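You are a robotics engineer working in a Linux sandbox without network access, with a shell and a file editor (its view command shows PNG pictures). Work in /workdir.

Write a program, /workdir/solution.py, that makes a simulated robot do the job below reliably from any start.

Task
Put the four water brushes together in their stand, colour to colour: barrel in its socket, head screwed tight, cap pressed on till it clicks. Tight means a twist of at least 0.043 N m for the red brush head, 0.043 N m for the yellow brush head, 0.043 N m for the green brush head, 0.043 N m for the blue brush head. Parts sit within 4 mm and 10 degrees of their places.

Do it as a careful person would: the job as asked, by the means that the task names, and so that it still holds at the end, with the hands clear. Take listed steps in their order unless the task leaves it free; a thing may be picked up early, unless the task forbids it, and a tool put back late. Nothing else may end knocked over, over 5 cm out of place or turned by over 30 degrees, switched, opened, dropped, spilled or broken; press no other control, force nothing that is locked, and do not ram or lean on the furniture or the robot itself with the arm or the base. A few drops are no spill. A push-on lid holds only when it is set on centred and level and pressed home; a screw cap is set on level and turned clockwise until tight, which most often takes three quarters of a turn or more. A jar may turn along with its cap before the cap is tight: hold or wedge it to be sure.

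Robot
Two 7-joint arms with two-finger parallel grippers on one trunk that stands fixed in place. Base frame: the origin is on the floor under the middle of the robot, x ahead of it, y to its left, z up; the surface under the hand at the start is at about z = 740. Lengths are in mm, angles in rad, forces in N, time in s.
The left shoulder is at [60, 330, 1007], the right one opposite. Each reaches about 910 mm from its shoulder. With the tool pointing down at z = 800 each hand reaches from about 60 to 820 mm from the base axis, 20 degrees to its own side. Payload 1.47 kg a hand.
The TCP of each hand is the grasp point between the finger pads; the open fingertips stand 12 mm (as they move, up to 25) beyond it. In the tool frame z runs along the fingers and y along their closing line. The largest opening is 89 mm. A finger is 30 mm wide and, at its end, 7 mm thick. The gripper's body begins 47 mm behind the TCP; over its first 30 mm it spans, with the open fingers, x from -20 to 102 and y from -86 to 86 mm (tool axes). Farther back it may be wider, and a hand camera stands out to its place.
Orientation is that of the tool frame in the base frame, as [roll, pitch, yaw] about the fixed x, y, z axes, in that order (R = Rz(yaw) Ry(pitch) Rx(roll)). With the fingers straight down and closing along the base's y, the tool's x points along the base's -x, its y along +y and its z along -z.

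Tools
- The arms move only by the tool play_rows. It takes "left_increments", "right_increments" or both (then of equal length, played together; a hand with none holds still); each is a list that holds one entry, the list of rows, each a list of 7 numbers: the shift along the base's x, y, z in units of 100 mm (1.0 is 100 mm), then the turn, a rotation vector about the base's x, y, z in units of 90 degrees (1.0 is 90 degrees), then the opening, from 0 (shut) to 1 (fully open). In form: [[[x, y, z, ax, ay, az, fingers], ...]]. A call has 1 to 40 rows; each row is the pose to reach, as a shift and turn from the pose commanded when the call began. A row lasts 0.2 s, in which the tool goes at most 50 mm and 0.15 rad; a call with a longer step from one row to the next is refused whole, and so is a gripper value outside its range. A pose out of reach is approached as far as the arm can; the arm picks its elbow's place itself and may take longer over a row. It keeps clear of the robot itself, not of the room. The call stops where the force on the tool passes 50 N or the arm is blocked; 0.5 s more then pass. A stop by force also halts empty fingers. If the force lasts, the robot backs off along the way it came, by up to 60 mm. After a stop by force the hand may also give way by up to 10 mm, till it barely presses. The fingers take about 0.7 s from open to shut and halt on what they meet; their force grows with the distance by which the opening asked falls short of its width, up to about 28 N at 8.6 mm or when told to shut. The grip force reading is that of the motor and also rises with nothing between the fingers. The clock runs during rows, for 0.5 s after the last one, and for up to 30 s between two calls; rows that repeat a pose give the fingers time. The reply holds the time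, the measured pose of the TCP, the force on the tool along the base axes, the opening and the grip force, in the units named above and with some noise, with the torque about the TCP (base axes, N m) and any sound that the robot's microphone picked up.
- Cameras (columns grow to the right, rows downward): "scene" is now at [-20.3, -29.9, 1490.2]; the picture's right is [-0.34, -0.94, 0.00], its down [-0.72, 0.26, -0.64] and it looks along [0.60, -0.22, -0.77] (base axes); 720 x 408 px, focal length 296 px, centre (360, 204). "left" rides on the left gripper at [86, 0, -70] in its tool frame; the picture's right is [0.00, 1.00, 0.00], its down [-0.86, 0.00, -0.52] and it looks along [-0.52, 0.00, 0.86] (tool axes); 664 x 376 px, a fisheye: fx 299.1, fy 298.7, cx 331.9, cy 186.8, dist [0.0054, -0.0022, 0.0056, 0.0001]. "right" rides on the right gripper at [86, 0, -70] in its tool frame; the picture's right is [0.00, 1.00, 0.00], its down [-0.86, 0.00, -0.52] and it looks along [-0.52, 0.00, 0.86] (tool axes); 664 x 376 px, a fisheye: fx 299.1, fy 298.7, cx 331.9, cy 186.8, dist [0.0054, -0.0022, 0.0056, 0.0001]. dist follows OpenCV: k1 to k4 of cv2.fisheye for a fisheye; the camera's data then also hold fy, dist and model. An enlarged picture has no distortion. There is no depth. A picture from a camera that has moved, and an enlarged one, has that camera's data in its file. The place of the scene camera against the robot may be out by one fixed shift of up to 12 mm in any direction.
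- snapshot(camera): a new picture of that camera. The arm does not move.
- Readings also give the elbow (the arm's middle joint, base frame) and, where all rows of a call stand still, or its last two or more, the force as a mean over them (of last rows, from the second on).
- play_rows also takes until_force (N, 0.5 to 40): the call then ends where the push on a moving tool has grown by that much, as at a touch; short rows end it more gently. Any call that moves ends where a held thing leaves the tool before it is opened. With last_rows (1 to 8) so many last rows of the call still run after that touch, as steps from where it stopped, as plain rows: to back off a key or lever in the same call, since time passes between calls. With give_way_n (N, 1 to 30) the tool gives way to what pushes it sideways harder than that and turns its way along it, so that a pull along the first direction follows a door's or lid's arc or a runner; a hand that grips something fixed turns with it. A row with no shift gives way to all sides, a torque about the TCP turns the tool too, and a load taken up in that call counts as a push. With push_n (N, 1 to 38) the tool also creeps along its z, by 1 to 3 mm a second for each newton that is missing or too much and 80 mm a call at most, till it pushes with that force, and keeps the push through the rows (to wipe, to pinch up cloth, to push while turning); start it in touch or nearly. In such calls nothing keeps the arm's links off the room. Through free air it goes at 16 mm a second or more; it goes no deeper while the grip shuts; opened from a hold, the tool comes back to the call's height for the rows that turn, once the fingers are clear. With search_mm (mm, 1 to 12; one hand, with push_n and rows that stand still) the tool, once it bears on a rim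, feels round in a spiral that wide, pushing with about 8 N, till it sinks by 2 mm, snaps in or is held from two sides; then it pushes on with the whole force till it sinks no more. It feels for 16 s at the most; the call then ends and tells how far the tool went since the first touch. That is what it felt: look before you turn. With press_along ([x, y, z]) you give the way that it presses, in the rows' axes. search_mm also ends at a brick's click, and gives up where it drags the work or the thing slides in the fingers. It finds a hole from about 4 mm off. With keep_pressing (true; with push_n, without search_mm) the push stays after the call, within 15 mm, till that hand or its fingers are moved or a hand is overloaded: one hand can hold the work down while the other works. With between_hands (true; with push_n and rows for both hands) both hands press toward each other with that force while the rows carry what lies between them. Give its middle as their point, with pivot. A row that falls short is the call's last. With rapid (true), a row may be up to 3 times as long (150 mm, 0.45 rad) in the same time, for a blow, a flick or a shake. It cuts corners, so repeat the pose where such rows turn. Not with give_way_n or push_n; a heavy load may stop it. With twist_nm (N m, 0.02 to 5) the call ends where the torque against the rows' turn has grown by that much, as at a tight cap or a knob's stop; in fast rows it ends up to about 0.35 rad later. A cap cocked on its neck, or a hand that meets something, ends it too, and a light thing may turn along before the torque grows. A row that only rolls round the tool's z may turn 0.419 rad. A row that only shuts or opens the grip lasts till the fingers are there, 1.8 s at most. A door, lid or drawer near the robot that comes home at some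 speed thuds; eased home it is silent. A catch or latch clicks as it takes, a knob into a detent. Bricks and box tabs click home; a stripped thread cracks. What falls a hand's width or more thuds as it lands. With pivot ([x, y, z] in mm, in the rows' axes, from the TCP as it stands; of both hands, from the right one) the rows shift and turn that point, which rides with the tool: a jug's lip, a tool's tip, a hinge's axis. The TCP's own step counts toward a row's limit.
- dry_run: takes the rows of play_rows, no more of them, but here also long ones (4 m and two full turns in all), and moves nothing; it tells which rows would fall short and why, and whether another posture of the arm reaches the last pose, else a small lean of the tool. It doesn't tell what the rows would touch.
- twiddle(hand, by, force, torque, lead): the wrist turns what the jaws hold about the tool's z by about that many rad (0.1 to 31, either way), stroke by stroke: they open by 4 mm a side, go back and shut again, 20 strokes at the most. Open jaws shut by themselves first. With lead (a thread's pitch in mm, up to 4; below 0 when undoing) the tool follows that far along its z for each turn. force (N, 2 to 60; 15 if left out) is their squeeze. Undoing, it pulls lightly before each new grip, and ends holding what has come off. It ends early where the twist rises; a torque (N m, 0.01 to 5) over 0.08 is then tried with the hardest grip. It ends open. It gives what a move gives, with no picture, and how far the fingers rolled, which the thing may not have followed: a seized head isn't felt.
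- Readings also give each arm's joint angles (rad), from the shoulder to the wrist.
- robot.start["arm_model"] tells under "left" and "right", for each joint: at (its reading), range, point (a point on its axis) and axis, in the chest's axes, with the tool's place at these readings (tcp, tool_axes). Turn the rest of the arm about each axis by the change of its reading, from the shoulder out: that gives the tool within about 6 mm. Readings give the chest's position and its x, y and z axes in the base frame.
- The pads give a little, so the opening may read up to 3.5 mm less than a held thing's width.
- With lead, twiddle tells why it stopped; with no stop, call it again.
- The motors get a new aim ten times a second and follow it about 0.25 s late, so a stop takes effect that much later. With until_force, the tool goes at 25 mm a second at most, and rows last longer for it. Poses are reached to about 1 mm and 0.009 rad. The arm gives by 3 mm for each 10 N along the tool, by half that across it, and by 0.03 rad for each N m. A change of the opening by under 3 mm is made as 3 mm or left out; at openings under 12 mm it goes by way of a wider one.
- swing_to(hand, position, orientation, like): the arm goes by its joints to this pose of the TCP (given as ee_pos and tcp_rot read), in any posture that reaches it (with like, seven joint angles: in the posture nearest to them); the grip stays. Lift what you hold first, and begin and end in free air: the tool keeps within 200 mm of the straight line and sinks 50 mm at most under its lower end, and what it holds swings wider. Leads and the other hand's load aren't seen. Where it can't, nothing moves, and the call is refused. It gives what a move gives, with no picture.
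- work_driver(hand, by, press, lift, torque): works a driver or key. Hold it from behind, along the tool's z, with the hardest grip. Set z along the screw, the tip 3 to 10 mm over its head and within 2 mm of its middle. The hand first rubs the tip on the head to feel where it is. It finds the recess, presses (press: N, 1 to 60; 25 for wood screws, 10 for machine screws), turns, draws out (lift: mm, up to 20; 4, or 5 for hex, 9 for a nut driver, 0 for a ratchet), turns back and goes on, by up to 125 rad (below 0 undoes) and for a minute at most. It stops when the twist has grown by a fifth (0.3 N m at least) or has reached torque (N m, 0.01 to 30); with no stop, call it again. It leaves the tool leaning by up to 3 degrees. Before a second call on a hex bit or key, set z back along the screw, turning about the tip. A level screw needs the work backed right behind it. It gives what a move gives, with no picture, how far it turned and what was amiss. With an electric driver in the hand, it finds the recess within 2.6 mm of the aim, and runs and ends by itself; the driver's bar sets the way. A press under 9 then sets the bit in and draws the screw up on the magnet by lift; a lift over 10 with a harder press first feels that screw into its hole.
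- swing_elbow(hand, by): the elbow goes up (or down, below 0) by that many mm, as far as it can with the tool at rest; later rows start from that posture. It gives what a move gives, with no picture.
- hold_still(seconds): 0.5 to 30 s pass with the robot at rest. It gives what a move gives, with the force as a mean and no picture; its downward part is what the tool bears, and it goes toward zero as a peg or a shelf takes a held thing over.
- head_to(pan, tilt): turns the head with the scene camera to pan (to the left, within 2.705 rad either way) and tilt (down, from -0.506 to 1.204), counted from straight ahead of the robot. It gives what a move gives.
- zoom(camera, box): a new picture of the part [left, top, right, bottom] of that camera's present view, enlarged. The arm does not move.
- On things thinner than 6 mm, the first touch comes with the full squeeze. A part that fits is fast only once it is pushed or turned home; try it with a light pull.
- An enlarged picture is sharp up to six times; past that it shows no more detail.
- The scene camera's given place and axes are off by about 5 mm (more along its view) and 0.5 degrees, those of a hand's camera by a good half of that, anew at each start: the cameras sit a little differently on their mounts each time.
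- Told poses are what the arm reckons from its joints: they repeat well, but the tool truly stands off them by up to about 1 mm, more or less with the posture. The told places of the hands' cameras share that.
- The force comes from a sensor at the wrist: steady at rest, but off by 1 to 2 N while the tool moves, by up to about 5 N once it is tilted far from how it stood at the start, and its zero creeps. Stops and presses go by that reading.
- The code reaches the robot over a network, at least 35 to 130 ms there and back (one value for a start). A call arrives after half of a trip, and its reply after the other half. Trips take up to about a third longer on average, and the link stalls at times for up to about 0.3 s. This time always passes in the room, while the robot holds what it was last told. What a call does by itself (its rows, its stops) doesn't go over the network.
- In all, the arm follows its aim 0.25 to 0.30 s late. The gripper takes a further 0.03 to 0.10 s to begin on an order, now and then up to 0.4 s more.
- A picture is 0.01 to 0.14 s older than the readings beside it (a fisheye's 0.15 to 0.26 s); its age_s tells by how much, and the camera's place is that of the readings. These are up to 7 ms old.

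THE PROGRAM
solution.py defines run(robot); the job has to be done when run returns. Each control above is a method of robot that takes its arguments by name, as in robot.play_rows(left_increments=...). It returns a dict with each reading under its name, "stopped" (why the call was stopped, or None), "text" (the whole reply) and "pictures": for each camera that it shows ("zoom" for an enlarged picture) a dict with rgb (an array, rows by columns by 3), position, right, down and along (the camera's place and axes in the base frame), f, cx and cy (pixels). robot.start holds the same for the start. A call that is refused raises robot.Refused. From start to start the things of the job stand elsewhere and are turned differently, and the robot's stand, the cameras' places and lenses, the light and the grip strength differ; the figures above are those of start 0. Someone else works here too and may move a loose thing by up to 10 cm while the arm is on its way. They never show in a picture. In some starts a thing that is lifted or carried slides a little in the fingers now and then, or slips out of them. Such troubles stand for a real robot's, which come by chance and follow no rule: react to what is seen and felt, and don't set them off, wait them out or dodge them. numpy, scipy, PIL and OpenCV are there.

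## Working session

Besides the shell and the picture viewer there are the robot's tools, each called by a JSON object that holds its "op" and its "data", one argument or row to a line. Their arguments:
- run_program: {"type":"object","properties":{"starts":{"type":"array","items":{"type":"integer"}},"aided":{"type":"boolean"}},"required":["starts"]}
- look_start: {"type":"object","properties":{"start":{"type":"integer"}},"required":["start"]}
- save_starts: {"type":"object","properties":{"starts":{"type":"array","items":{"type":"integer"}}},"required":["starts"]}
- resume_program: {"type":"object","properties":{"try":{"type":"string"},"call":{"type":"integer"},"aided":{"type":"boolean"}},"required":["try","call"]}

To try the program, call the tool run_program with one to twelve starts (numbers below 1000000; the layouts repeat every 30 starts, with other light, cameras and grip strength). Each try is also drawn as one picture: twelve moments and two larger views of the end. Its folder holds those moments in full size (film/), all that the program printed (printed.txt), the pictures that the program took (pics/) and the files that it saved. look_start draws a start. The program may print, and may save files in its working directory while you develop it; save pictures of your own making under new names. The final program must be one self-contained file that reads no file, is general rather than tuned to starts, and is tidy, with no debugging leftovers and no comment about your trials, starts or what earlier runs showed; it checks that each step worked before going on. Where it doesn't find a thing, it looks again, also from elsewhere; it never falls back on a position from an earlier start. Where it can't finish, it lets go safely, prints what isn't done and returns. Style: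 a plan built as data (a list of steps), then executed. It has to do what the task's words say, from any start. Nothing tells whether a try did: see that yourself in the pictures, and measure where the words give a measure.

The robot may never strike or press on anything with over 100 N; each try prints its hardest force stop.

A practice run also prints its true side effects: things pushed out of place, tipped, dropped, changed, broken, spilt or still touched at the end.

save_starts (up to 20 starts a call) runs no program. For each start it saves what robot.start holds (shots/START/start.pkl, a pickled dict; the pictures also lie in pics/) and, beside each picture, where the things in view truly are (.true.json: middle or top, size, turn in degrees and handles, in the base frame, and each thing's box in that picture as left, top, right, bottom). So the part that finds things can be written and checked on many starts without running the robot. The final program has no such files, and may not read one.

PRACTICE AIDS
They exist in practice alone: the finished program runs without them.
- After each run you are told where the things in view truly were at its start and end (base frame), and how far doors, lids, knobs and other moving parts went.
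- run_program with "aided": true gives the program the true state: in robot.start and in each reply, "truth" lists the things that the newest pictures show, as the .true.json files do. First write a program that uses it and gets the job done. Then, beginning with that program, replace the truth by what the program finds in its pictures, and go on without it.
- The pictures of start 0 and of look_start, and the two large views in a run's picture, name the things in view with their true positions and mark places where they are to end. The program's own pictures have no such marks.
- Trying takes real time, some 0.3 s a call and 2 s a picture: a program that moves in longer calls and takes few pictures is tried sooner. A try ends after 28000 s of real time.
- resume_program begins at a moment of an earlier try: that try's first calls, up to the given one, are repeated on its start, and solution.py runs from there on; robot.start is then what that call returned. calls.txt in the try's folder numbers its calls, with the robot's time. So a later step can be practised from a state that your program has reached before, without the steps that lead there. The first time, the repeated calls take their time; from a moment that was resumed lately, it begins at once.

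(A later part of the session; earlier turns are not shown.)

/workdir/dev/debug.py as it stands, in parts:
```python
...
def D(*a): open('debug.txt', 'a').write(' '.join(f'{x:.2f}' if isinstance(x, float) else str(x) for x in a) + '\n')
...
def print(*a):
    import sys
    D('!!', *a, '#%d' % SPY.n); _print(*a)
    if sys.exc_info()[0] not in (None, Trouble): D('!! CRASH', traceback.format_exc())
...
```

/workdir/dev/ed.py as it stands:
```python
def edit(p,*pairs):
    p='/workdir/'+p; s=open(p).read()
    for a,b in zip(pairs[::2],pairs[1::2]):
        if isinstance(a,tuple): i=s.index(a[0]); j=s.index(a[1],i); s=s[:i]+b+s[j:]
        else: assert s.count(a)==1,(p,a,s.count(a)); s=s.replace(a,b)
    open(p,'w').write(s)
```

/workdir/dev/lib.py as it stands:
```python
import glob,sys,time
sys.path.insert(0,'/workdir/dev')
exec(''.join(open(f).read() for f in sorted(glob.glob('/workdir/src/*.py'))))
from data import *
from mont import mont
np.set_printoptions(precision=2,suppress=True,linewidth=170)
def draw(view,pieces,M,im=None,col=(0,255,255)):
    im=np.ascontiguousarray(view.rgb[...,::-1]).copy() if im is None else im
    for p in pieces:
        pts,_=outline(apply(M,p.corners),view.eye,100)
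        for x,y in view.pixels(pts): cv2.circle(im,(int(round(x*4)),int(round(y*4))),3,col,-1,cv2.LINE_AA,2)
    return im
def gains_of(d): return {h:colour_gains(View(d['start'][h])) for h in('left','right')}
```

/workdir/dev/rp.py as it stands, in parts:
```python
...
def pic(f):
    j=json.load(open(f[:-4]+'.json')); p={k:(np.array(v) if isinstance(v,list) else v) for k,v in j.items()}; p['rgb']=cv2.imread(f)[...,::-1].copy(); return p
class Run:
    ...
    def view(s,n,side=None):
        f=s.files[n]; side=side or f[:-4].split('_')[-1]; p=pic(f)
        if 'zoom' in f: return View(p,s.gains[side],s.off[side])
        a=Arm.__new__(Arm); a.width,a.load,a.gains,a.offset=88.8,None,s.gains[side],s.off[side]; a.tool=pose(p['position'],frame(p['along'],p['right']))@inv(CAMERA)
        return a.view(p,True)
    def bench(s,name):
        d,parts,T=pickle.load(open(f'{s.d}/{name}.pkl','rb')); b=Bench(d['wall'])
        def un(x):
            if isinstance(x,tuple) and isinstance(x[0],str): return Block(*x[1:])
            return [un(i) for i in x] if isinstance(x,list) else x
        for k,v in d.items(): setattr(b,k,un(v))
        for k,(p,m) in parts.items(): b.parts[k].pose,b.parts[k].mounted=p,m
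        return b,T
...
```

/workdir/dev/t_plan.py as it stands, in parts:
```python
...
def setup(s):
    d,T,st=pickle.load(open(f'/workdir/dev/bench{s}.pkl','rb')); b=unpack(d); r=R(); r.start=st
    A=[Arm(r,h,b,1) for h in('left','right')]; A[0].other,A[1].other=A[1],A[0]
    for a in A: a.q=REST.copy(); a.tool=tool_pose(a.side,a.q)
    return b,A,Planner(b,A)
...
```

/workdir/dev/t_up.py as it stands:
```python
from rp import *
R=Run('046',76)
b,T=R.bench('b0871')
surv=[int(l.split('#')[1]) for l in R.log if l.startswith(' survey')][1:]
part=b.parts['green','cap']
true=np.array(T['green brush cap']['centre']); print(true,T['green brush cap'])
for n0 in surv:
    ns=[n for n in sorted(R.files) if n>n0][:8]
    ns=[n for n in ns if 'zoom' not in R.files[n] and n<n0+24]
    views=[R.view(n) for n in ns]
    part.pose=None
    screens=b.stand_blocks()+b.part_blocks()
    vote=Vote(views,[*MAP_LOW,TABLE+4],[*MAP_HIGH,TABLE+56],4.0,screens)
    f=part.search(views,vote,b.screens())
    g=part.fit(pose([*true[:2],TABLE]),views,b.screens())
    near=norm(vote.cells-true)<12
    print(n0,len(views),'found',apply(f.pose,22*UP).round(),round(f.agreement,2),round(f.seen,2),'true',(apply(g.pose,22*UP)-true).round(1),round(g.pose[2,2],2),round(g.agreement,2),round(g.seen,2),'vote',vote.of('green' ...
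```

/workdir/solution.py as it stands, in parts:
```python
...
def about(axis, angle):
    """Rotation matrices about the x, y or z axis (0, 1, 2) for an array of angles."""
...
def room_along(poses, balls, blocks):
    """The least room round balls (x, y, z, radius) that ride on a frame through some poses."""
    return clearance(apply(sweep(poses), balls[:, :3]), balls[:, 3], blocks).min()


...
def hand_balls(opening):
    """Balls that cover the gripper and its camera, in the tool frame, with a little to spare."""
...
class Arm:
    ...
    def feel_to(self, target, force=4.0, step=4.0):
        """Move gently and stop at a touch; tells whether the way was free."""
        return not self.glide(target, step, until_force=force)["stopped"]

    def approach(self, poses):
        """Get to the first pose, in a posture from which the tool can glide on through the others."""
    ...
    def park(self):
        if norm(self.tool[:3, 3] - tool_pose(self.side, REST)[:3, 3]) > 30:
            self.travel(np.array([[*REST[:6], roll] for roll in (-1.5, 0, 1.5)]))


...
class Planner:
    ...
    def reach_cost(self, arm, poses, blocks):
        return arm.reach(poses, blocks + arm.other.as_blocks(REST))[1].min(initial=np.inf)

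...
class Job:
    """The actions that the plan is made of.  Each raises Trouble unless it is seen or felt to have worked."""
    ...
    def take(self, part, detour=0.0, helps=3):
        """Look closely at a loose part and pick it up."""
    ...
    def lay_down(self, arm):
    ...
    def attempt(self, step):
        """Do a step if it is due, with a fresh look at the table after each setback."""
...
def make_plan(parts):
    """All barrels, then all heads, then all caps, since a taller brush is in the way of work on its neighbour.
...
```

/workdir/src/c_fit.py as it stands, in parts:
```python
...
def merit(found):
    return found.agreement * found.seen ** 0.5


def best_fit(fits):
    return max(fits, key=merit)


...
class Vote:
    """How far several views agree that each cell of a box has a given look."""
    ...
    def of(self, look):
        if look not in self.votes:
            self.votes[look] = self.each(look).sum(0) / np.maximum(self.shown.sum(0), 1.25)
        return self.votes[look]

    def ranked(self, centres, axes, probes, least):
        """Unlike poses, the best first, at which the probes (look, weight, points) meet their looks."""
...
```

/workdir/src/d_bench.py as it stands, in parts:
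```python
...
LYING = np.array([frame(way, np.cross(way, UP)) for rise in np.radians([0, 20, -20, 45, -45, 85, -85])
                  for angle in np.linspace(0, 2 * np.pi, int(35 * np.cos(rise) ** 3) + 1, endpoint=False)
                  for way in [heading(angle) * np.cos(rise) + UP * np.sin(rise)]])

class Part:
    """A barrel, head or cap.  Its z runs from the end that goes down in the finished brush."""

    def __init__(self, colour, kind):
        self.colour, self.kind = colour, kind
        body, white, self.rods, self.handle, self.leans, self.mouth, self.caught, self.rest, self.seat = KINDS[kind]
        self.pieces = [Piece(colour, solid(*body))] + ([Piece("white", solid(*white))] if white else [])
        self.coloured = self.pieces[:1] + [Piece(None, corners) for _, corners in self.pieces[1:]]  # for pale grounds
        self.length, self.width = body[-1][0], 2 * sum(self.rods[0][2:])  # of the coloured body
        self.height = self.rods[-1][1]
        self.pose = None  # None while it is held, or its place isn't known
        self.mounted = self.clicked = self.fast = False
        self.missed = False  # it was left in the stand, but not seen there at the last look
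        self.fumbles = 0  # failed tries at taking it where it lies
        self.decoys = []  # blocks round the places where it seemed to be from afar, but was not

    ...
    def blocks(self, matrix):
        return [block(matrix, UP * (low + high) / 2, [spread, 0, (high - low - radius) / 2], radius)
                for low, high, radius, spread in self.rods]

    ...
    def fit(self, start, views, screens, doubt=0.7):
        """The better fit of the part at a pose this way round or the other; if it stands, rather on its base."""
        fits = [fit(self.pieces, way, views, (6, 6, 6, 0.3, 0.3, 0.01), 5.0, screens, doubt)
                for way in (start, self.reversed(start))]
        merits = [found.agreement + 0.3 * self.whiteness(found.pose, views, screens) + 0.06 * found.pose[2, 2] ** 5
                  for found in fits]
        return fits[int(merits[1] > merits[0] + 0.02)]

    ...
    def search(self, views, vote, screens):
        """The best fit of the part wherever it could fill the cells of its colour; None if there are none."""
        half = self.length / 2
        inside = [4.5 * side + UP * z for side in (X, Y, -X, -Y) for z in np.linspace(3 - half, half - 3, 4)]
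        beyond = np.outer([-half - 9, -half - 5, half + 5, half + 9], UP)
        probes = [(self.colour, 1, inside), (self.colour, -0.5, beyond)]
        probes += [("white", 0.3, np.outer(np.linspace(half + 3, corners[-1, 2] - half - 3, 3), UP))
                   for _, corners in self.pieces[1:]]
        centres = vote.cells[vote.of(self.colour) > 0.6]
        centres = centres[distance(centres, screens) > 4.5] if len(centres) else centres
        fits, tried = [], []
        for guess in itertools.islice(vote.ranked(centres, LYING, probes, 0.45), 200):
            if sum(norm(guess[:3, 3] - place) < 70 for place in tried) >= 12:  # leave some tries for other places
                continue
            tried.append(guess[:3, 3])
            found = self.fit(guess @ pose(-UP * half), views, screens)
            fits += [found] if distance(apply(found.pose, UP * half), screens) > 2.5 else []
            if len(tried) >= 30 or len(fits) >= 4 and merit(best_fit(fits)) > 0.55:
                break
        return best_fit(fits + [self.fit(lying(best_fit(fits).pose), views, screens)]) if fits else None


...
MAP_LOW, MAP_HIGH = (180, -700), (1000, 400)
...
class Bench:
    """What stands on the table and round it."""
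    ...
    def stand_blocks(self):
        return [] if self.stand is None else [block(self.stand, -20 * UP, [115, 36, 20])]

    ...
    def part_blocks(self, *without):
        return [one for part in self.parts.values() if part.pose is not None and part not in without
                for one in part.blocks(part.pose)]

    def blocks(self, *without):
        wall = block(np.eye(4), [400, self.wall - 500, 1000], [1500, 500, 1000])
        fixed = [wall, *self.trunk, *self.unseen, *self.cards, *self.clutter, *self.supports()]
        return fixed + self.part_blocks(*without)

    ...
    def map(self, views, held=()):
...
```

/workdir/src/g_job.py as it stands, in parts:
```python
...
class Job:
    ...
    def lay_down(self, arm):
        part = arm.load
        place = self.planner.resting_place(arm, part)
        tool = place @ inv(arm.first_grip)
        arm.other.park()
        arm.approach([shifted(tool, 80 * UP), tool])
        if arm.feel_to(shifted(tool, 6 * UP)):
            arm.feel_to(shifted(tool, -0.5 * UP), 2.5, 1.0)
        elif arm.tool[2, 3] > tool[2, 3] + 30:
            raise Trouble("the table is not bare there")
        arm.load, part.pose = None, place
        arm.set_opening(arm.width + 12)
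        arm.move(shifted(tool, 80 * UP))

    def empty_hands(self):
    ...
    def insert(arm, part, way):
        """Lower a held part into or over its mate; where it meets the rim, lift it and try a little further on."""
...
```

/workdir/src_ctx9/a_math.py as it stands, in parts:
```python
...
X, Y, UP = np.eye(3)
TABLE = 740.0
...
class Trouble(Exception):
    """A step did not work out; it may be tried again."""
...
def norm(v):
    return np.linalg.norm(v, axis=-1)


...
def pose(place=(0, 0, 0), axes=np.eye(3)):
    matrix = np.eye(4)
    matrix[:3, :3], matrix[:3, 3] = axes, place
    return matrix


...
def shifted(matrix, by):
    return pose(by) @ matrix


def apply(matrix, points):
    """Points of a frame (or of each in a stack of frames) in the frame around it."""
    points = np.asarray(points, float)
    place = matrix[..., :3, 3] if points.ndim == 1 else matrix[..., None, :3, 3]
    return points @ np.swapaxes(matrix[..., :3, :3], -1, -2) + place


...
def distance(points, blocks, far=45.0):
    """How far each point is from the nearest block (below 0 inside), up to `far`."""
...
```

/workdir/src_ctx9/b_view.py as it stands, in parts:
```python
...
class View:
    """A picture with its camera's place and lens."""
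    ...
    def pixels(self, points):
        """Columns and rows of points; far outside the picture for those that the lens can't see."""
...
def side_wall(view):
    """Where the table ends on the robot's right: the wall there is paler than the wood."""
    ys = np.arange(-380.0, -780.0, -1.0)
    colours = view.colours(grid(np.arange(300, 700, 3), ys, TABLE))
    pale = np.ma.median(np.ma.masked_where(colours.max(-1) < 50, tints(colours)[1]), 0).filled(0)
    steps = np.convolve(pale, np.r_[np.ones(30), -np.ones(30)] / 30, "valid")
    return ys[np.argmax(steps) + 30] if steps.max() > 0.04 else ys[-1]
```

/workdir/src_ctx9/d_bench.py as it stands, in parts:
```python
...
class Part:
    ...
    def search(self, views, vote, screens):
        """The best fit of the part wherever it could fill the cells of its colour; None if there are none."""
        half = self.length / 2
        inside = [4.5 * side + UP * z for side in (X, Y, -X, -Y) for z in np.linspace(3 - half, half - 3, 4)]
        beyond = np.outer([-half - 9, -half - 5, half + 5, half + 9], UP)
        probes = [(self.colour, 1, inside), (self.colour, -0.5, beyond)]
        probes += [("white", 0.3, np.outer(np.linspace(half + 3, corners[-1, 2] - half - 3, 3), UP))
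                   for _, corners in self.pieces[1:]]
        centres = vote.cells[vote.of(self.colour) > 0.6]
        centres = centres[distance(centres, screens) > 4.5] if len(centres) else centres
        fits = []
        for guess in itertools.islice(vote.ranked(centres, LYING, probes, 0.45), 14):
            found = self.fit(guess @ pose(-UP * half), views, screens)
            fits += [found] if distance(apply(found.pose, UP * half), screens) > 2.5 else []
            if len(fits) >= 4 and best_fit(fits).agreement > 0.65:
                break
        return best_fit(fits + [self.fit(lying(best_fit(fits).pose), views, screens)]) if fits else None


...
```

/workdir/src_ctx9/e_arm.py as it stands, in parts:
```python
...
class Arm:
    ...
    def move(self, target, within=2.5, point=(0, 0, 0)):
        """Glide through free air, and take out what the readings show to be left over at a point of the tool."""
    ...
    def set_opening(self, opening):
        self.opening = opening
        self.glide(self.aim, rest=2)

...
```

View /workdir/pics/m1.png

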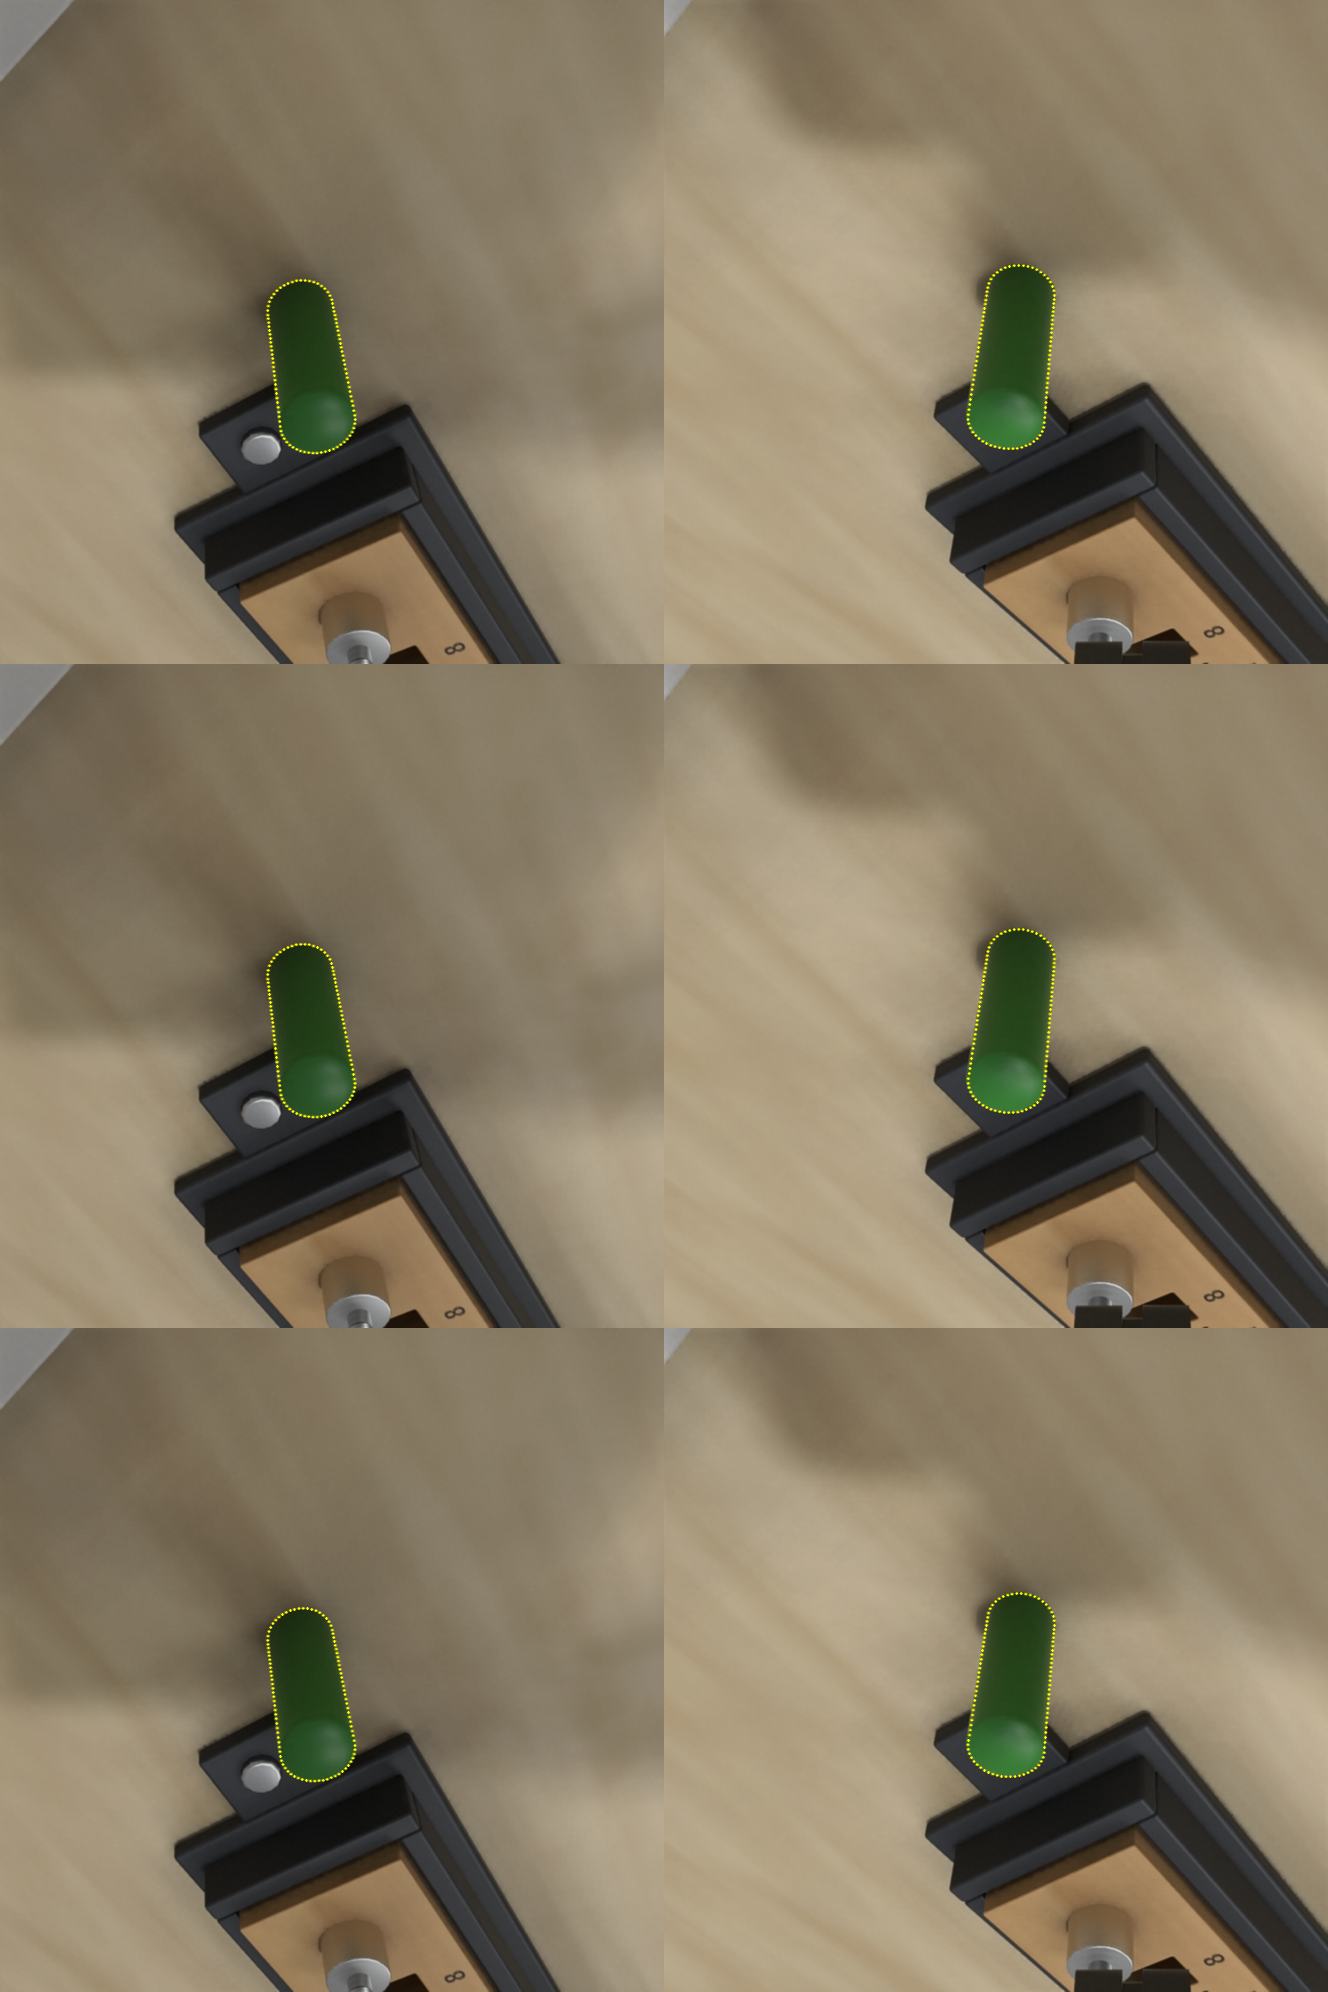

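```bash
cd /workdir && cat > dev/t_up5.py <<'E'
from rp import *
R=Run('048',66)
surv=[int(l.split('#')[1]) for l in R.log if l.startswith(' survey')][1:4]
true=np.array([432,96,764.])
ims=[]
for n0 in surv:
    ns=[n for n in sorted(R.files) if n>n0][:8]
    ns=[n for n in ns if 'zoom' not in R.files[n] and n<n0+24]
    views=[R.view(n) for n in ns]
    b=Bench(side_wall(View(pic(R.d+'/pics/000_right.png'),R.gains['right']))); b.map(views)
    part=b.parts['red','head']; print('map',part.pose is not None and part.pose[:3,2:].T.round(1).tolist())
    part.pose=None
    for hide in (0,1):
        if hide: b.parts['red','barrel'].pose=None
        screens=b.stand_blocks()+b.part_blocks()
        vote=Vote(views,[*MAP_LOW,TABLE+4],[*MAP_HIGH,TABLE+56],4.0,screens)
        f=part.search(views,vote,b.screens())
        g=part.fit(pose([*true[:2],TABLE]),views,b.screens())
        near=norm(vote.cells-[432,96,748])<8
        print(n0,len(views),'found',f and (f.pose[:3,3].round(),f.pose[:3,2],round(f.agreement,2),round(f.seen,2)),'true',g.pose[:3,3].round(1),round(g.pose[2,2],2),round(g.agreement,2),round(g.seen,2),'vote',vote.of('red')[near].max().round(2))
    for v in views:
        x,y=v.pixels(true[None])[0].astype(int)
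        if 30<x<630 and 30<y<345: ims.append(cv2.resize(draw(v,[],g.pose)[y-30:y+30,x-30:x+30],(240,240),interpolation=cv2.INTER_CUBIC))
cv2.imwrite('/workdir/pics/m1.png',np.hstack(ims[:6]))
E
cd dev && python3 t_up5.py
```

```text
map False
167 8 found (array([545.,   9., 781.]), array([ 0.33, -0.16,  0.93]), np.float64(0.33), np.float64(0.32)) true [431.2  97.3 740.6] 1.0 0.6 0.27 vote 1.0
167 8 found (array([446., 127., 747.]), array([-0.16,  0.99,  0.06]), np.float64(0.34), np.float64(0.39)) true [431.2  97.3 740.6] 1.0 0.6 0.27 vote 1.0
map False
189 8 found (array([550.,   9., 787.]), array([-0.97, -0.11, -0.22]), np.float64(0.31), np.float64(0.39)) true [431.8  96.5 739.8] 1.0 0.53 0.26 vote 0.93
189 8 found (array([446., 127., 747.]), array([-0.12,  0.99, -0.04]), np.float64(0.38), np.float64(0.3)) true [431.8  96.5 739.8] 1.0 0.53 0.26 vote 0.93
map False
210 8 found (array([550.,   8., 786.]), array([-0.96, -0.09, -0.26]), np.float64(0.34), np.float64(0.33)) true [431.1  97.5 739.2] 1.0 0.46 0.22 vote 0.95
210 8 found (array([550.,   8., 786.]), array([-0.96, -0.09, -0.26]), np.float64(0.34), np.float64(0.33)) true [431.1  97.5 739.2] 1.0 0.46 0.22 vote 0.95
```

```bash
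cd /workdir && cat > /tmp/e2.py <<'E'
import sys; sys.path.insert(0,'/workdir/dev')
from ed import edit
edit('src/d_bench.py',
('        fits, tried = [], []','        return best_fit(fits + [self.fit(lying'),
'''        fits = []
        for guess in itertools.chain(scattered(vote.ranked(centres, LYING, probes, 0.45), 12),
                                     scattered(vote.ranked(centres, np.eye(3)[None], probes[:1], 0.45), 3)):
            found = self.fit(guess @ pose(-UP * half), views, screens)
            fits += [found] if distance(apply(found.pose, UP * half), screens) > 2.5 else []
            if len(fits) >= 4 and merit(best_fit(fits)) > 0.55:
                break
''',
'''class Part:
''','''def scattered(poses, most):
    """The first of some poses, but only so many near any one place, and three times as many in all."""
    taken = []
    for matrix in itertools.islice(poses, 200):
        if len(taken) < 3 * most and sum(norm(matrix[:3, 3] - place) < 70 for place in taken) < most:
            taken.append(matrix[:3, 3])
            yield matrix


class Part:
''',
'''        self.fumbles = 0  # failed tries at taking it where it lies
''','''        self.fumbles = 0  # failed tries at taking it where it lies, or at laying it down
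''')
edit('src/g_job.py',
'''        elif arm.tool[2, 3] > tool[2, 3] + 30:
            raise Trouble("the table is not bare there")
        arm.load, part.pose = None, place
        arm.set_opening(arm.width + 12)
        arm.move(shifted(tool, 80 * UP))
''','''        elif arm.tool[2, 3] > tool[2, 3] + 30 and part.fumbles < 2:  # the third time, it stays on what it has met
            part.fumbles += 1
            raise Trouble("the table is not bare there")
        arm.load, part.pose, part.fumbles = None, place, 0
        arm.set_opening(arm.width + 12)
        arm.move(shifted(arm.aim, 80 * UP))
''')
E
python3 /tmp/e2.py && cd dev && python3 t_up5.py | cut -c1-140 && python3 t_up.py | cut -c1-50
```

```text
map [[0.0, -0.0, 1.0], [431.1, 97.3, 740.6]]
167 8 found (array([431.,  97., 740.]), array([ 0.03, -0.04,  1.  ]), np.float64(0.6), np.float64(0.27)) true [431.2  97.3 740.6] 1.0 0.6 0.
167 8 found (array([446., 137., 739.]), array([-0.05, -0.13,  0.99]), np.float64(0.39), np.float64(0.3)) true [431.2  97.3 740.6] 1.0 0.6 0.
map False
189 8 found (array([550.,   9., 787.]), array([-0.97, -0.11, -0.22]), np.float64(0.31), np.float64(0.39)) true [431.8  96.5 739.8] 1.0 0.53 
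189 8 found (array([445., 138., 739.]), array([ 0.01, -0.18,  0.98]), np.float64(0.5), np.float64(0.22)) true [431.8  96.5 739.8] 1.0 0.53 0
map False
210 8 found (array([550.,   8., 786.]), array([-0.96, -0.09, -0.26]), np.float64(0.34), np.float64(0.33)) true [431.1  97.5 739.2] 1.0 0.46 
210 8 found (array([550.,   8., 786.]), array([-0.96, -0.09, -0.26]), np.float64(0.34), np.float64(0.33)) true [431.1  97.5 739.2] 1.0 0.46 
[531.  20. 762.] {'name': 'green brush cap', 'cent
639 8 found [532.  21. 762.] 0.87 0.62 true [ 1.1 
669 8 found [532.  21. 763.] 0.86 0.73 true [1.2 0
697 8 found [533.  20. 763.] 0.87 0.68 true [1.7 0
765 8 found [532.  21. 762.] 0.88 0.75 true [ 1.2 
795 8 found [533.  20. 764.] 0.85 0.73 true [1.6 0
823 8 found [532.  20. 762.] 0.86 0.77 true [ 1.3 
851 8 found [532.  20. 763.] 0.83 0.75 true [1.3 0
884 8 found [533.  20. 763.] 0.84 0.75 true [1.7 0
912 8 found [533.  21. 764.] 0.88 0.75 true [1.5 0
939 8 found [532.  21. 763.] 0.85 0.68 true [1.2 0
967 8 found [533.  20. 764.] 0.8 0.64 true [ 1.6 -
995 8 found [532.  21. 762.] 0.89 0.53 true [1.4 1
```

```bash
cd /workdir && cat > dev/t_up6.py <<'E'
from rp import *
R=Run('048',66)
surv=[int(l.split('#')[1]) for l in R.log if l.startswith(' survey')][1:4]
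ims=[]
for n0 in surv:
    ns=[n for n in sorted(R.files) if n>n0][:8]
    ns=[n for n in ns if 'zoom' not in R.files[n] and n<n0+24]
    views=[R.view(n) for n in ns]
    b=Bench(side_wall(View(pic(R.d+'/pics/000_right.png'),R.gains['right']))); b.map(views)
    part=b.parts['red','head']; part.pose=None
    vote=Vote(views,[*MAP_LOW,TABLE+4],[*MAP_HIGH,TABLE+56],4.0,b.stand_blocks())
    half=part.length/2
    inside = [4.5 * side + UP * z for side in (X, Y, -X, -Y) for z in np.linspace(3 - half, half - 3, 4)]
    c=vote.cells[vote.of('red')>.6]; c=c[distance(c,b.screens())>4.5]
    print(n0,len(c),[g[:3,3].tolist() for g in itertools.islice(vote.ranked(c,np.eye(3)[None],[('red',1,inside)],0.3),10)])
    i=np.round((np.array([432,96,748])-vote.low)/4).astype(int)
    print(vote.of('red')[i[0]-2:i[0]+3,i[1]-2:i[1]+3,:4].transpose(2,0,1).reshape(4,-1).round(1))
    for v in views:
        x,y=v.pixels(np.array([[432,96,755.]]))[0].astype(int)
        if 30<x<630 and 30<y<345: ims.append(cv2.resize(v.rgb[y-30:y+30,x-30:x+30,::-1],(240,240),interpolation=cv2.INTER_CUBIC))
cv2.imwrite('/workdir/pics/m1.png',np.hstack(ims[:6]))
E
cd dev && python3 t_up6.py
```

```text
167 664 [[632.0, -128.0, 760.0], [444.0, 132.0, 760.0], [376.0, 136.0, 788.0], [384.0, 140.0, 796.0], [388.0, 140.0, 784.0], [396.0, 140.0, 796.0], [408.0, 140.0, 796.0], [544.0, 8.0, 788.0], [632.0, -116.0, 764.0], [420.0, 144.0, 796.0]]
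[[0.2 0.1 0.5 0.7 0.3 0.4 0.8 0.6 0.8 0.8 0.2 0.8 0.6 0.8 0.8 0.1 0.9 1.  0.9 0.8 0.  0.  0.2 0.3 0.1]
 [0.1 0.1 0.6 0.6 0.2 0.4 0.7 0.4 0.7 0.7 0.2 0.8 0.5 0.8 0.7 0.2 0.9 1.  0.9 0.9 0.  0.  0.5 0.5 0.3]
 [0.1 0.2 0.6 0.5 0.2 0.3 0.5 0.3 0.5 0.6 0.4 0.8 0.4 0.5 0.5 0.3 0.9 0.9 0.8 0.7 0.  0.2 0.6 0.6 0.4]
 [0.2 0.2 0.4 0.4 0.3 0.3 0.7 0.3 0.2 0.3 0.5 0.5 0.  0.1 0.5 0.5 0.8 0.5 0.6 0.6 0.  0.4 0.6 0.7 0.5]]
189 458 [[380.0, 128.0, 760.0], [392.0, 128.0, 760.0], [436.0, 132.0, 760.0], [404.0, 128.0, 760.0], [368.0, 128.0, 760.0], [448.0, 136.0, 760.0], [416.0, 132.0, 760.0], [388.0, 128.0, 772.0], [432.0, 132.0, 772.0], [376.0, 124.0, 772.0]]
[[0.  0.2 0.5 0.5 0.2 0.4 0.7 0.3 0.6 0.6 0.5 0.7 0.5 0.7 0.8 0.3 0.8 0.9 0.8 0.7 0.  0.  0.1 0.1 0.1]
 [0.  0.3 0.6 0.5 0.2 0.5 0.6 0.3 0.5 0.7 0.5 0.5 0.3 0.5 0.6 0.4 0.9 0.8 0.8 0.8 0.  0.1 0.4 0.4 0.3]
 [0.1 0.3 0.5 0.5 0.3 0.5 0.5 0.3 0.4 0.4 0.7 0.3 0.3 0.2 0.3 0.5 0.9 0.6 0.7 0.5 0.1 0.2 0.5 0.5 0.4]
 [0.1 0.3 0.5 0.6 0.3 0.6 0.5 0.2 0.1 0.3 0.7 0.2 0.1 0.  0.3 0.7 0.6 0.3 0.5 0.3 0.1 0.3 0.5 0.7 0.5]]
210 1114 [[384.0, 128.0, 760.0], [372.0, 128.0, 760.0], [396.0, 128.0, 760.0], [632.0, -120.0, 760.0], [384.0, 132.0, 772.0], [372.0, 136.0, 780.0], [372.0, 144.0, 796.0], [380.0, 140.0, 788.0], [388.0, 144.0, 796.0], [392.0, 136.0, 780.0]]
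[[0.  0.3 0.4 0.5 0.2 0.3 0.7 0.7 1.  0.8 0.6 0.7 0.3 0.7 0.7 0.5 0.9 0.7 0.7 0.5 0.  0.3 0.3 0.2 0.1]
 [0.  0.2 0.5 0.6 0.3 0.7 0.7 0.6 0.9 0.7 0.7 0.6 0.3 0.6 0.6 0.7 0.8 0.6 0.7 0.6 0.  0.4 0.4 0.2 0.2]
 [0.1 0.2 0.6 0.6 0.4 0.7 0.7 0.6 0.6 0.4 0.7 0.4 0.3 0.2 0.3 0.7 0.6 0.6 0.6 0.5 0.2 0.5 0.4 0.2 0.2]
 [0.2 0.2 0.5 0.6 0.6 0.7 0.6 0.3 0.1 0.3 0.7 0.2 0.  0.  0.3 0.7 0.4 0.4 0.4 0.3 0.3 0.6 0.4 0.3 0.3]]
```

```bash
cd /workdir && cat > /tmp/e3.py <<'E'
import sys; sys.path.insert(0,'/workdir/dev')
from ed import edit
edit('src/d_bench.py',
'''        fits = []
        for guess in itertools.chain(scattered(vote.ranked(centres, LYING, probes, 0.45), 12),
                                     scattered(vote.ranked(centres, np.eye(3)[None], probes[:1], 0.45), 3)):
''','''        standing = vote.ranked(centres[centres[:, 2] < TABLE + half + 9], np.eye(3)[None], probes[:1], 0.45)
        fits = []
        for guess in itertools.chain(scattered(vote.ranked(centres, LYING, probes, 0.45), 12), scattered(standing, 3)):
''')
E
python3 /tmp/e3.py && cd dev && python3 t_up5.py | cut -c1-140 | grep map; cd ..; cat > dev/exp_stand.py <<'E'


def stand_up(job, part, leans, handle):
    keep = part.leans, part.handle
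    for detour in 8, 99, 99:
        part.leans, part.handle = leans, handle
        pick = job.take(part, detour)
        if pick.for_mounting: break
        job.lay_down(pick.arm)
    part.leans, part.handle = keep
    arm = pick.arm; b = job.bench; blocks = b.blocks()
    spots = b.bare[distance(b.bare + 8 * UP, [o for o in blocks if o is not b.table], 99) > 70]
    hand = hand_balls(arm.width + 12); best = None
    for spot in spots[np.argsort(norm(spots - [380, -150, TABLE]))][:6]:
        for angle in np.radians(np.arange(0, 360, 45)):
            for drop in 0, 3, 6, 9:
                tool = pose(spot + drop * UP, about(2, angle)) @ inv(arm.grip); path = [shifted(tool, 80 * UP), tool]
                if room_along(path, hand, blocks) > -0.5:
                    c = job.planner.reach_cost(arm, path, blocks) + drop
                    if not best or c < best[0]: best = c, path, drop
                    break
    D('  STAND', part, best[0], best[2], best[1][1][:3, 3])
    arm.other.park(); arm.approach(best[1]); arm.feel_to(shifted(best[1][1], 6 * UP)); arm.feel_to(shifted(best[1][1], -0.5 * UP), 2.5, 1.0)
    arm.load = None; arm.set_opening(arm.width + 3.5); arm.set_opening(34); arm.move(shifted(arm.aim, 80 * UP))
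    job.mapped = False
def _run(robot):
    job = Job(robot); P = job.bench.parts
    steps = {s.name: s for s in make_plan(P)}
    def do(n): job.attempt(steps[n])
    do('make room round the stand')
    for c in 'red', 'yellow': do(f'stand the {c} barrel')
    for c in 'red', 'yellow':
        try: stand_up(job, P[c, 'head'], (53, 65), (14, 12))
        except Trouble as t: print(t); job.mapped = False
        do(f'set on the {c} head'); do(f'screw the {c} head tight')
    try: stand_up(job, P['red', 'cap'], (45, 55), (36,))
    except Trouble as t: print(t); job.mapped = False
    do('set on the red cap'); do('press the red cap home'); do('draw the hands back')
E
cat src/*.py dev/debug.py dev/exp_stand.py > solution.py
```

```text
map [[0.0, -0.0, 1.0], [431.1, 97.3, 740.6]]
map False
map [[0.0, 0.0, 1.0], [431.0, 97.5, 740.6]]
```

{"op": "run_program", "data": {
  "starts": [66,69,74],
  "aided": true
}}

```text
start 66: the program ran to its end; ended at 949 s after 466 calls; force stops 0; side effects: none; picture: runs/049_start66/film.png
truly, at the start (base frame, mm): brush stand middle [489.0, -58.0, 760.0], turned -144.0 degrees; red brush barrel middle [556.0, -441.0, 764.0], turned -87.0 degrees; yellow brush barrel middle [550.0, -337.0, 764.0], turned -87.0 degrees; green brush barrel middle [558.0, -493.0, 764.0], turned -87.0 degrees; blue brush barrel middle [553.0, -389.0, 764.0], turned -87.0 degrees; red brush head middle [797.0, -58.0, 748.0], turned 170.0 degrees; red brush cap middle [636.0, -128.0, 748.0], turned -179.0 degrees; yellow brush head middle [646.0, -70.0, 746.0], turned 133.0 degrees; yellow brush cap middle [513.0, -197.0, 747.0], turned -54.0 degrees; green brush head middle [630.0, -243.0, 748.0], turned 62.0 degrees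; green brush cap middle [793.0, -235.0, 748.0], turned -75.0 degrees; blue brush head middle [664.0, -9.0, 748.0], turned -123.0 degrees; blue brush cap middle [552.0, -209.0, 748.0], turned -177.0 degrees; barrel board middle [553.0, -415.0, 748.0], turned -87.0 degrees; stamp frame middle [605.0, 223.0, 774.0], turned -90.0 degrees; peg board middle [735.0, -248.0, 749.0], turned -90.0 degrees
truly, at the end (base frame, mm): brush stand middle [489.0, -58.0, 760.0], turned -144.0 degrees; red brush barrel middle [561.0, -13.0, 799.0], turned 33.0 degrees; yellow brush barrel middle [516.0, -46.0, 799.0], turned 32.0 degrees; green brush barrel middle [558.0, -493.0, 764.0], turned -87.0 degrees; blue brush barrel middle [553.0, -389.0, 764.0], turned -87.0 degrees; red brush head middle [561.0, -13.0, 868.0], turned 122.0 degrees; red brush cap middle [561.0, -13.0, 881.0], turned 148.0 degrees; yellow brush head middle [516.0, -46.0, 868.0], turned 99.0 degrees; yellow brush cap middle [513.0, -197.0, 747.0], turned -54.0 degrees; green brush head middle [630.0, -243.0, 748.0], turned 62.0 degrees; green brush cap middle [793.0, -235.0, 748.0], turned -75.0 degrees; blue brush head middle [664.0, -9.0, 748.0], turned -123.0 degrees; blue brush cap middle [552.0, -209.0, 748.0], turned -177.0 degrees; barrel board middle [553.0, -415.0, 748.0], turned -87.0 degrees

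start 69: the program ran to its end; ended at 1145 s after 535 calls; force stops 0; side effects: none; picture: runs/049_start69/film.png
truly, at the start (base frame, mm): brush stand middle [546.0, 44.0, 760.0], turned -102.0 degrees; red brush barrel middle [500.0, -331.0, 764.0], turned -79.0 degrees; yellow brush barrel middle [480.0, -229.0, 764.0], turned -79.0 degrees; green brush barrel middle [510.0, -382.0, 764.0], turned -79.0 degrees; blue brush barrel middle [490.0, -280.0, 764.0], turned -79.0 degrees; red brush head middle [652.0, 78.0, 748.0], turned 122.0 degrees; red brush cap middle [755.0, -402.0, 748.0], turned -84.0 degrees; yellow brush head middle [759.0, -184.0, 755.0], turned -171.0 degrees; yellow brush cap middle [695.0, -241.0, 753.0], turned 124.0 degrees; green brush head middle [697.0, -193.0, 752.0], turned -155.0 degrees; green brush cap middle [545.0, -126.0, 747.0], turned -91.0 degrees; blue brush head middle [646.0, 1.0, 748.0], turned 30.0 degrees; blue brush cap middle [507.0, -122.0, 747.0], turned -21.0 degrees; barrel board middle [494.0, -306.0, 748.0], turned -79.0 degrees; stamp frame middle [605.0, 323.0, 774.0], turned -90.0 degrees
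truly, at the end (base frame, mm): brush stand middle [546.0, 44.0, 760.0], turned -102.0 degrees; red brush barrel middle [568.0, 125.0, 799.0], turned -104.0 degrees; yellow brush barrel middle [557.0, 70.0, 799.0], turned -104.0 degrees; green brush barrel middle [510.0, -382.0, 764.0], turned -79.0 degrees; blue brush barrel middle [490.0, -280.0, 764.0], turned -79.0 degrees; red brush head middle [568.0, 125.0, 868.0], turned 142.0 degrees; red brush cap middle [568.0, 125.0, 882.0], turned 33.0 degrees; yellow brush head middle [557.0, 70.0, 868.0], turned -51.0 degrees; yellow brush cap middle [695.0, -241.0, 753.0], turned 124.0 degrees; green brush head middle [697.0, -193.0, 752.0], turned -155.0 degrees; green brush cap middle [545.0, -126.0, 747.0], turned -91.0 degrees; blue brush head middle [646.0, 1.0, 748.0], turned 30.0 degrees; blue brush cap middle [507.0, -122.0, 747.0], turned -21.0 degrees; barrel board middle [494.0, -306.0, 748.0], turned -79.0 degrees
stand the yellow barrel: the yellow barrel slipped out of the fingers
set on the red head: the red head slipped out of the fingers
the yellow head is not where it was

start 74: the program ran to its end; ended at 1077 s after 511 calls; force stops 0; side effects: none; picture: runs/049_start74/film.png
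truly, at the start (base frame, mm): brush stand middle [424.0, -39.0, 760.0], turned -38.0 degrees; red brush barrel middle [459.0, -320.0, 764.0], turned -103.0 degrees; yellow brush barrel middle [483.0, -219.0, 764.0], turned -103.0 degrees; green brush barrel middle [447.0, -371.0, 764.0], turned -103.0 degrees; blue brush barrel middle [471.0, -269.0, 764.0], turned -103.0 degrees; red brush head middle [598.0, -194.0, 746.0], turned -24.0 degrees; red brush cap middle [758.0, -240.0, 747.0], turned -25.0 degrees; yellow brush head middle [680.0, -419.0, 748.0], turned -167.0 degrees; yellow brush cap middle [748.0, -372.0, 747.0], turned -113.0 degrees; green brush head middle [696.0, -79.0, 755.0], turned 140.0 degrees; green brush cap middle [525.0, -429.0, 748.0], turned 47.0 degrees; blue brush head middle [746.0, -27.0, 746.0], turned -60.0 degrees; blue brush cap middle [747.0, -132.0, 748.0], turned -174.0 degrees; barrel board middle [464.0, -294.0, 748.0], turned -103.0 degrees; peg board middle [672.0, -173.0, 749.0], turned -92.0 degrees; stamp frame middle [555.0, 273.0, 774.0], turned -90.0 degrees
truly, at the end (base frame, mm): brush stand middle [357.0, -58.0, 760.0], turned -39.0 degrees; red brush barrel middle [296.0, 0.0, 799.0], turned 138.0 degrees; yellow brush barrel middle [339.0, -36.0, 799.0], turned 137.0 degrees; green brush barrel middle [447.0, -371.0, 764.0], turned -103.0 degrees; blue brush barrel middle [471.0, -269.0, 764.0], turned -103.0 degrees; red brush head middle [296.0, 0.0, 868.0], turned -149.0 degrees; red brush cap middle [296.0, 0.0, 881.0], turned 136.0 degrees; yellow brush head middle [339.0, -36.0, 868.0], turned 89.0 degrees; yellow brush cap middle [748.0, -372.0, 747.0], turned -113.0 degrees; green brush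 head middle [696.0, -79.0, 755.0], turned 140.0 degrees; green brush cap middle [525.0, -429.0, 748.0], turned 47.0 degrees; blue brush head middle [746.0, -27.0, 746.0], turned -60.0 degrees; blue brush cap middle [747.0, -132.0, 748.0], turned -174.0 degrees; barrel board middle [464.0, -294.0, 748.0], turned -103.0 degrees; stamp frame middle [555.0, 273.0, 774.0], turned -90.0 degrees
stand the red barrel: the stand is not where it was
```

```bash
cd /workdir && for s in 66 69 74; do echo == $s; grep -A12 "STAND" runs/049_start$s/debug.txt | grep -v "stand ag\|survey\|feel" | cut -c1-140 | sed 's/\[(array.*//' | grep "STAND\|loose\|pick\|missing\|!!\|grip" ; done; grep -B3 -A3 "!!" runs/049_start74/debug.txt | cut -c1-150
```

```text
== 66
  STAND red head 6.04 6 [ 399.5 -220.   770.3]
  missing [] 
  pick red head right (65, 0, 0, 0, 1) m4.5 cost 1.9 M cpu 0.27
  loose red head ag 0.62 rev 0.53 white -0.03 0.00 moved [ 0.9 -2.  -1.2] err [ 0.2 -0.9  0.7] tilt 0/0
  pick red head right (80, 0, -30, 0, 0) m4.5 cost 2.4 M cpu 0.10
  grip ag 0.36 base moved [0.  0.  0.9] turn [ 0. -0. -0.] err [-2.1  0.6  1.4] tilt 0/1
  grip ag 0.35 base moved [ 0.   0.  -0.2] turn [-0. -0. -0.] err [-1.8  0.3  1.5] tilt 0/1
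  STAND yellow head 6.04 6 [ 399.7 -220.   770.3]
  missing [] 
  pick yellow head right (25, 1, 0, 0, 0) m4.5 cost 1.0  cpu 0.74
  loose yellow head ag 0.87 rev 0.50 white 0.57 -0.40 moved [-0.1 -1.8  0.3] err [-0.8 -1.4  0.3] tilt 93/93
  pick yellow head right (25, 1, 0, 0, 0) m4.5 cost 1.2  cpu 0.80
  pick yellow head right (45, 0, 0, 0, 0) m4.5 cost 0.5 M cpu 0.81
  loose yellow head ag 0.90 rev 0.48 white 0.60 -0.40 moved [-1.6  0.2  1.1] err [-0.8  0.4  0.5] tilt 102/103
  pick yellow head right (38, 0, 0, 0, 0) m4.5 cost 2.1 M cpu 1.08
  STAND red cap 0.04 0 [ 401.9 -220.   783.1]
  missing [] 
  pick red cap right (45, 0, 30, 0, 0) m4.5 cost 0.7 M cpu 0.47
  loose red cap ag 0.98 rev 0.92 white 0.00 0.00 moved [ 1.1 -2.4 -0. ] err [ 1.1 -2.2  0.2] tilt 0/0
  pick red cap right (45, 0, 90, 0, 2) m4.5 cost 1.7 M cpu 0.27
  grip ag 0.94 base moved [-0.2 -0.   0.9] turn [-0.   0.3 -0. ] err [ 1.4 -1.9  1. ] tilt 0/0
  grip ag 0.95 base moved [ 0.3 -0.1 -0.1] turn [-0.1 -0.3  0. ] err [ 1.4 -1.6  1.1] tilt 0/0
== 69
  STAND red head 6.02 6 [ 399.6 -140.   770.3]
  missing [] 
  pick red head right (80, 0, -180, 0, 0) m4.5 cost 1.6 M cpu 0.22
  loose red head ag 0.63 rev 0.51 white 0.12 0.00 moved [ 0.9 -1.3 -0.5] err [ 1.2 -0.5  0.7] tilt 0/0
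  pick red head right (80, 0, -150, 0, 0) m4.5 cost 2.2 M cpu 0.10
!! set on the red head: the red head slipped out of the fingers #214
  missing [] 
  pick red head left (80, 0, 120, 0, 0) m4.5 cost 1.6 M cpu 0.47
  STAND red cap 0.03 0 [ 374.4 -105.6  783.1]
  missing [] 
  pick red cap left (45, 0, -150, 0, 2) m4.5 cost 1.5 M cpu 1.13
  loose red cap ag 0.99 rev 0.92 white 0.00 0.00 moved [-1.3  0.9  0. ] err [-0.4  0.8  0.2] tilt 1/0
  pick red cap left (45, 0, -30, 0, 0) m4.5 cost 1.0 M cpu 0.29
  grip ag 0.82 base moved [0.4 0.  0.2] turn [ 0.  -0.5  0. ] err [0.3 0.3 0.1] tilt 1/0
  grip ag 0.85 base moved [-0.1  0.  -0. ] turn [-0.   0.1 -0. ] err [-0.7  0.8  1. ] tilt 0/1
== 74
  STAND red head 6.04 6 [ 360.  -200.   770.2]
  missing [] 
  pick red head right (80, 0, 90, 0, 0) m4.5 cost 2.2 M cpu 0.49
  loose red head ag 0.71 rev 0.54 white 0.10 0.00 moved [ 0.6 -0.9 -0.7] err [0.3 0.3 0.8] tilt 1/0
  pick red head right (80, 0, 30, 0, 0) m4.5 cost 2.3 M cpu 0.09
  grip ag 0.41 base moved [ 0. -0. -1.] turn [-0. -0.  0.] err [ 0.8 -0.3 -1.4] tilt 0/1
  grip ag 0.43 base moved [ 0.  -0.   0.4] turn [-0. -0.  0.] err [ 1.2  0.1 -0.6] tilt 0/1
  STAND yellow head 6.04 6 [ 360.  -220.   770.3]
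  missing [] 
  pick yellow head right (80, 0, 30, 0, 0) m4.5 cost 2.4 M cpu 0.75
  loose yellow head ag 0.69 rev 0.64 white 0.01 0.00 moved [-0.8 -3.1 -1. ] err [ 0.3 -1.8  0.7] tilt 1/0
  pick yellow head right (80, 0, 0, 0, 0) m4.5 cost 3.4 M cpu 0.28
  grip ag 0.45 base moved [ 0.  -0.  -0.1] turn [ 0. -0.  0.] err [1.  0.7 0.4] tilt 0/1
  grip ag 0.44 base moved [ 0.  -0.  -0.1] turn [ 0. -0.  0.] err [1.2 0.5 0.3] tilt 0/1
  STAND red cap 0.02 0 [555.1 -44.9 783.1]
  missing [] 
  pick red cap right (45, 0, -30, 0, 0) m4.5 cost 0.7 M cpu 1.16
  loose red cap ag 0.82 rev 0.92 white 0.00 0.00 moved [-1.4 -0.5 -0. ] err [-1.6  0.9  0.2] tilt 1/0
  pick red cap right (45, 0, 30, 0, 0) m4.5 cost 1.3 M cpu 0.66
  grip ag 0.97 base moved [ 0.6  0.1 -1.8] turn [ 0.  -0.7  0. ] err [-2.6  0.4 -1.8] tilt 1/1
  grip ag 0.91 base moved [0.4 0.  0.1] turn [ 0.  -0.5  0. ] err [-2.4  0.6 -1.7] tilt 1/1
  pick red barrel left (35, 0, 0, 0, 0) m4.5 cost 1.3 M cpu 0.15
  took True w 20.10 F [0.2 2.3 1.5] off [-0.2 -0.9  0.4]
  stand ag 0.00 seen 0.75 moved [0. 0. 0.] err [66.8 20.8]
!! stand the red barrel: the stand is not where it was #63
  lay down red barrel #63
 survey #68
  missing [] [(array([ 1.8, -0.5, -7.1]), True), (array([ 1.2, -2.6, -1.6]), True)]
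```

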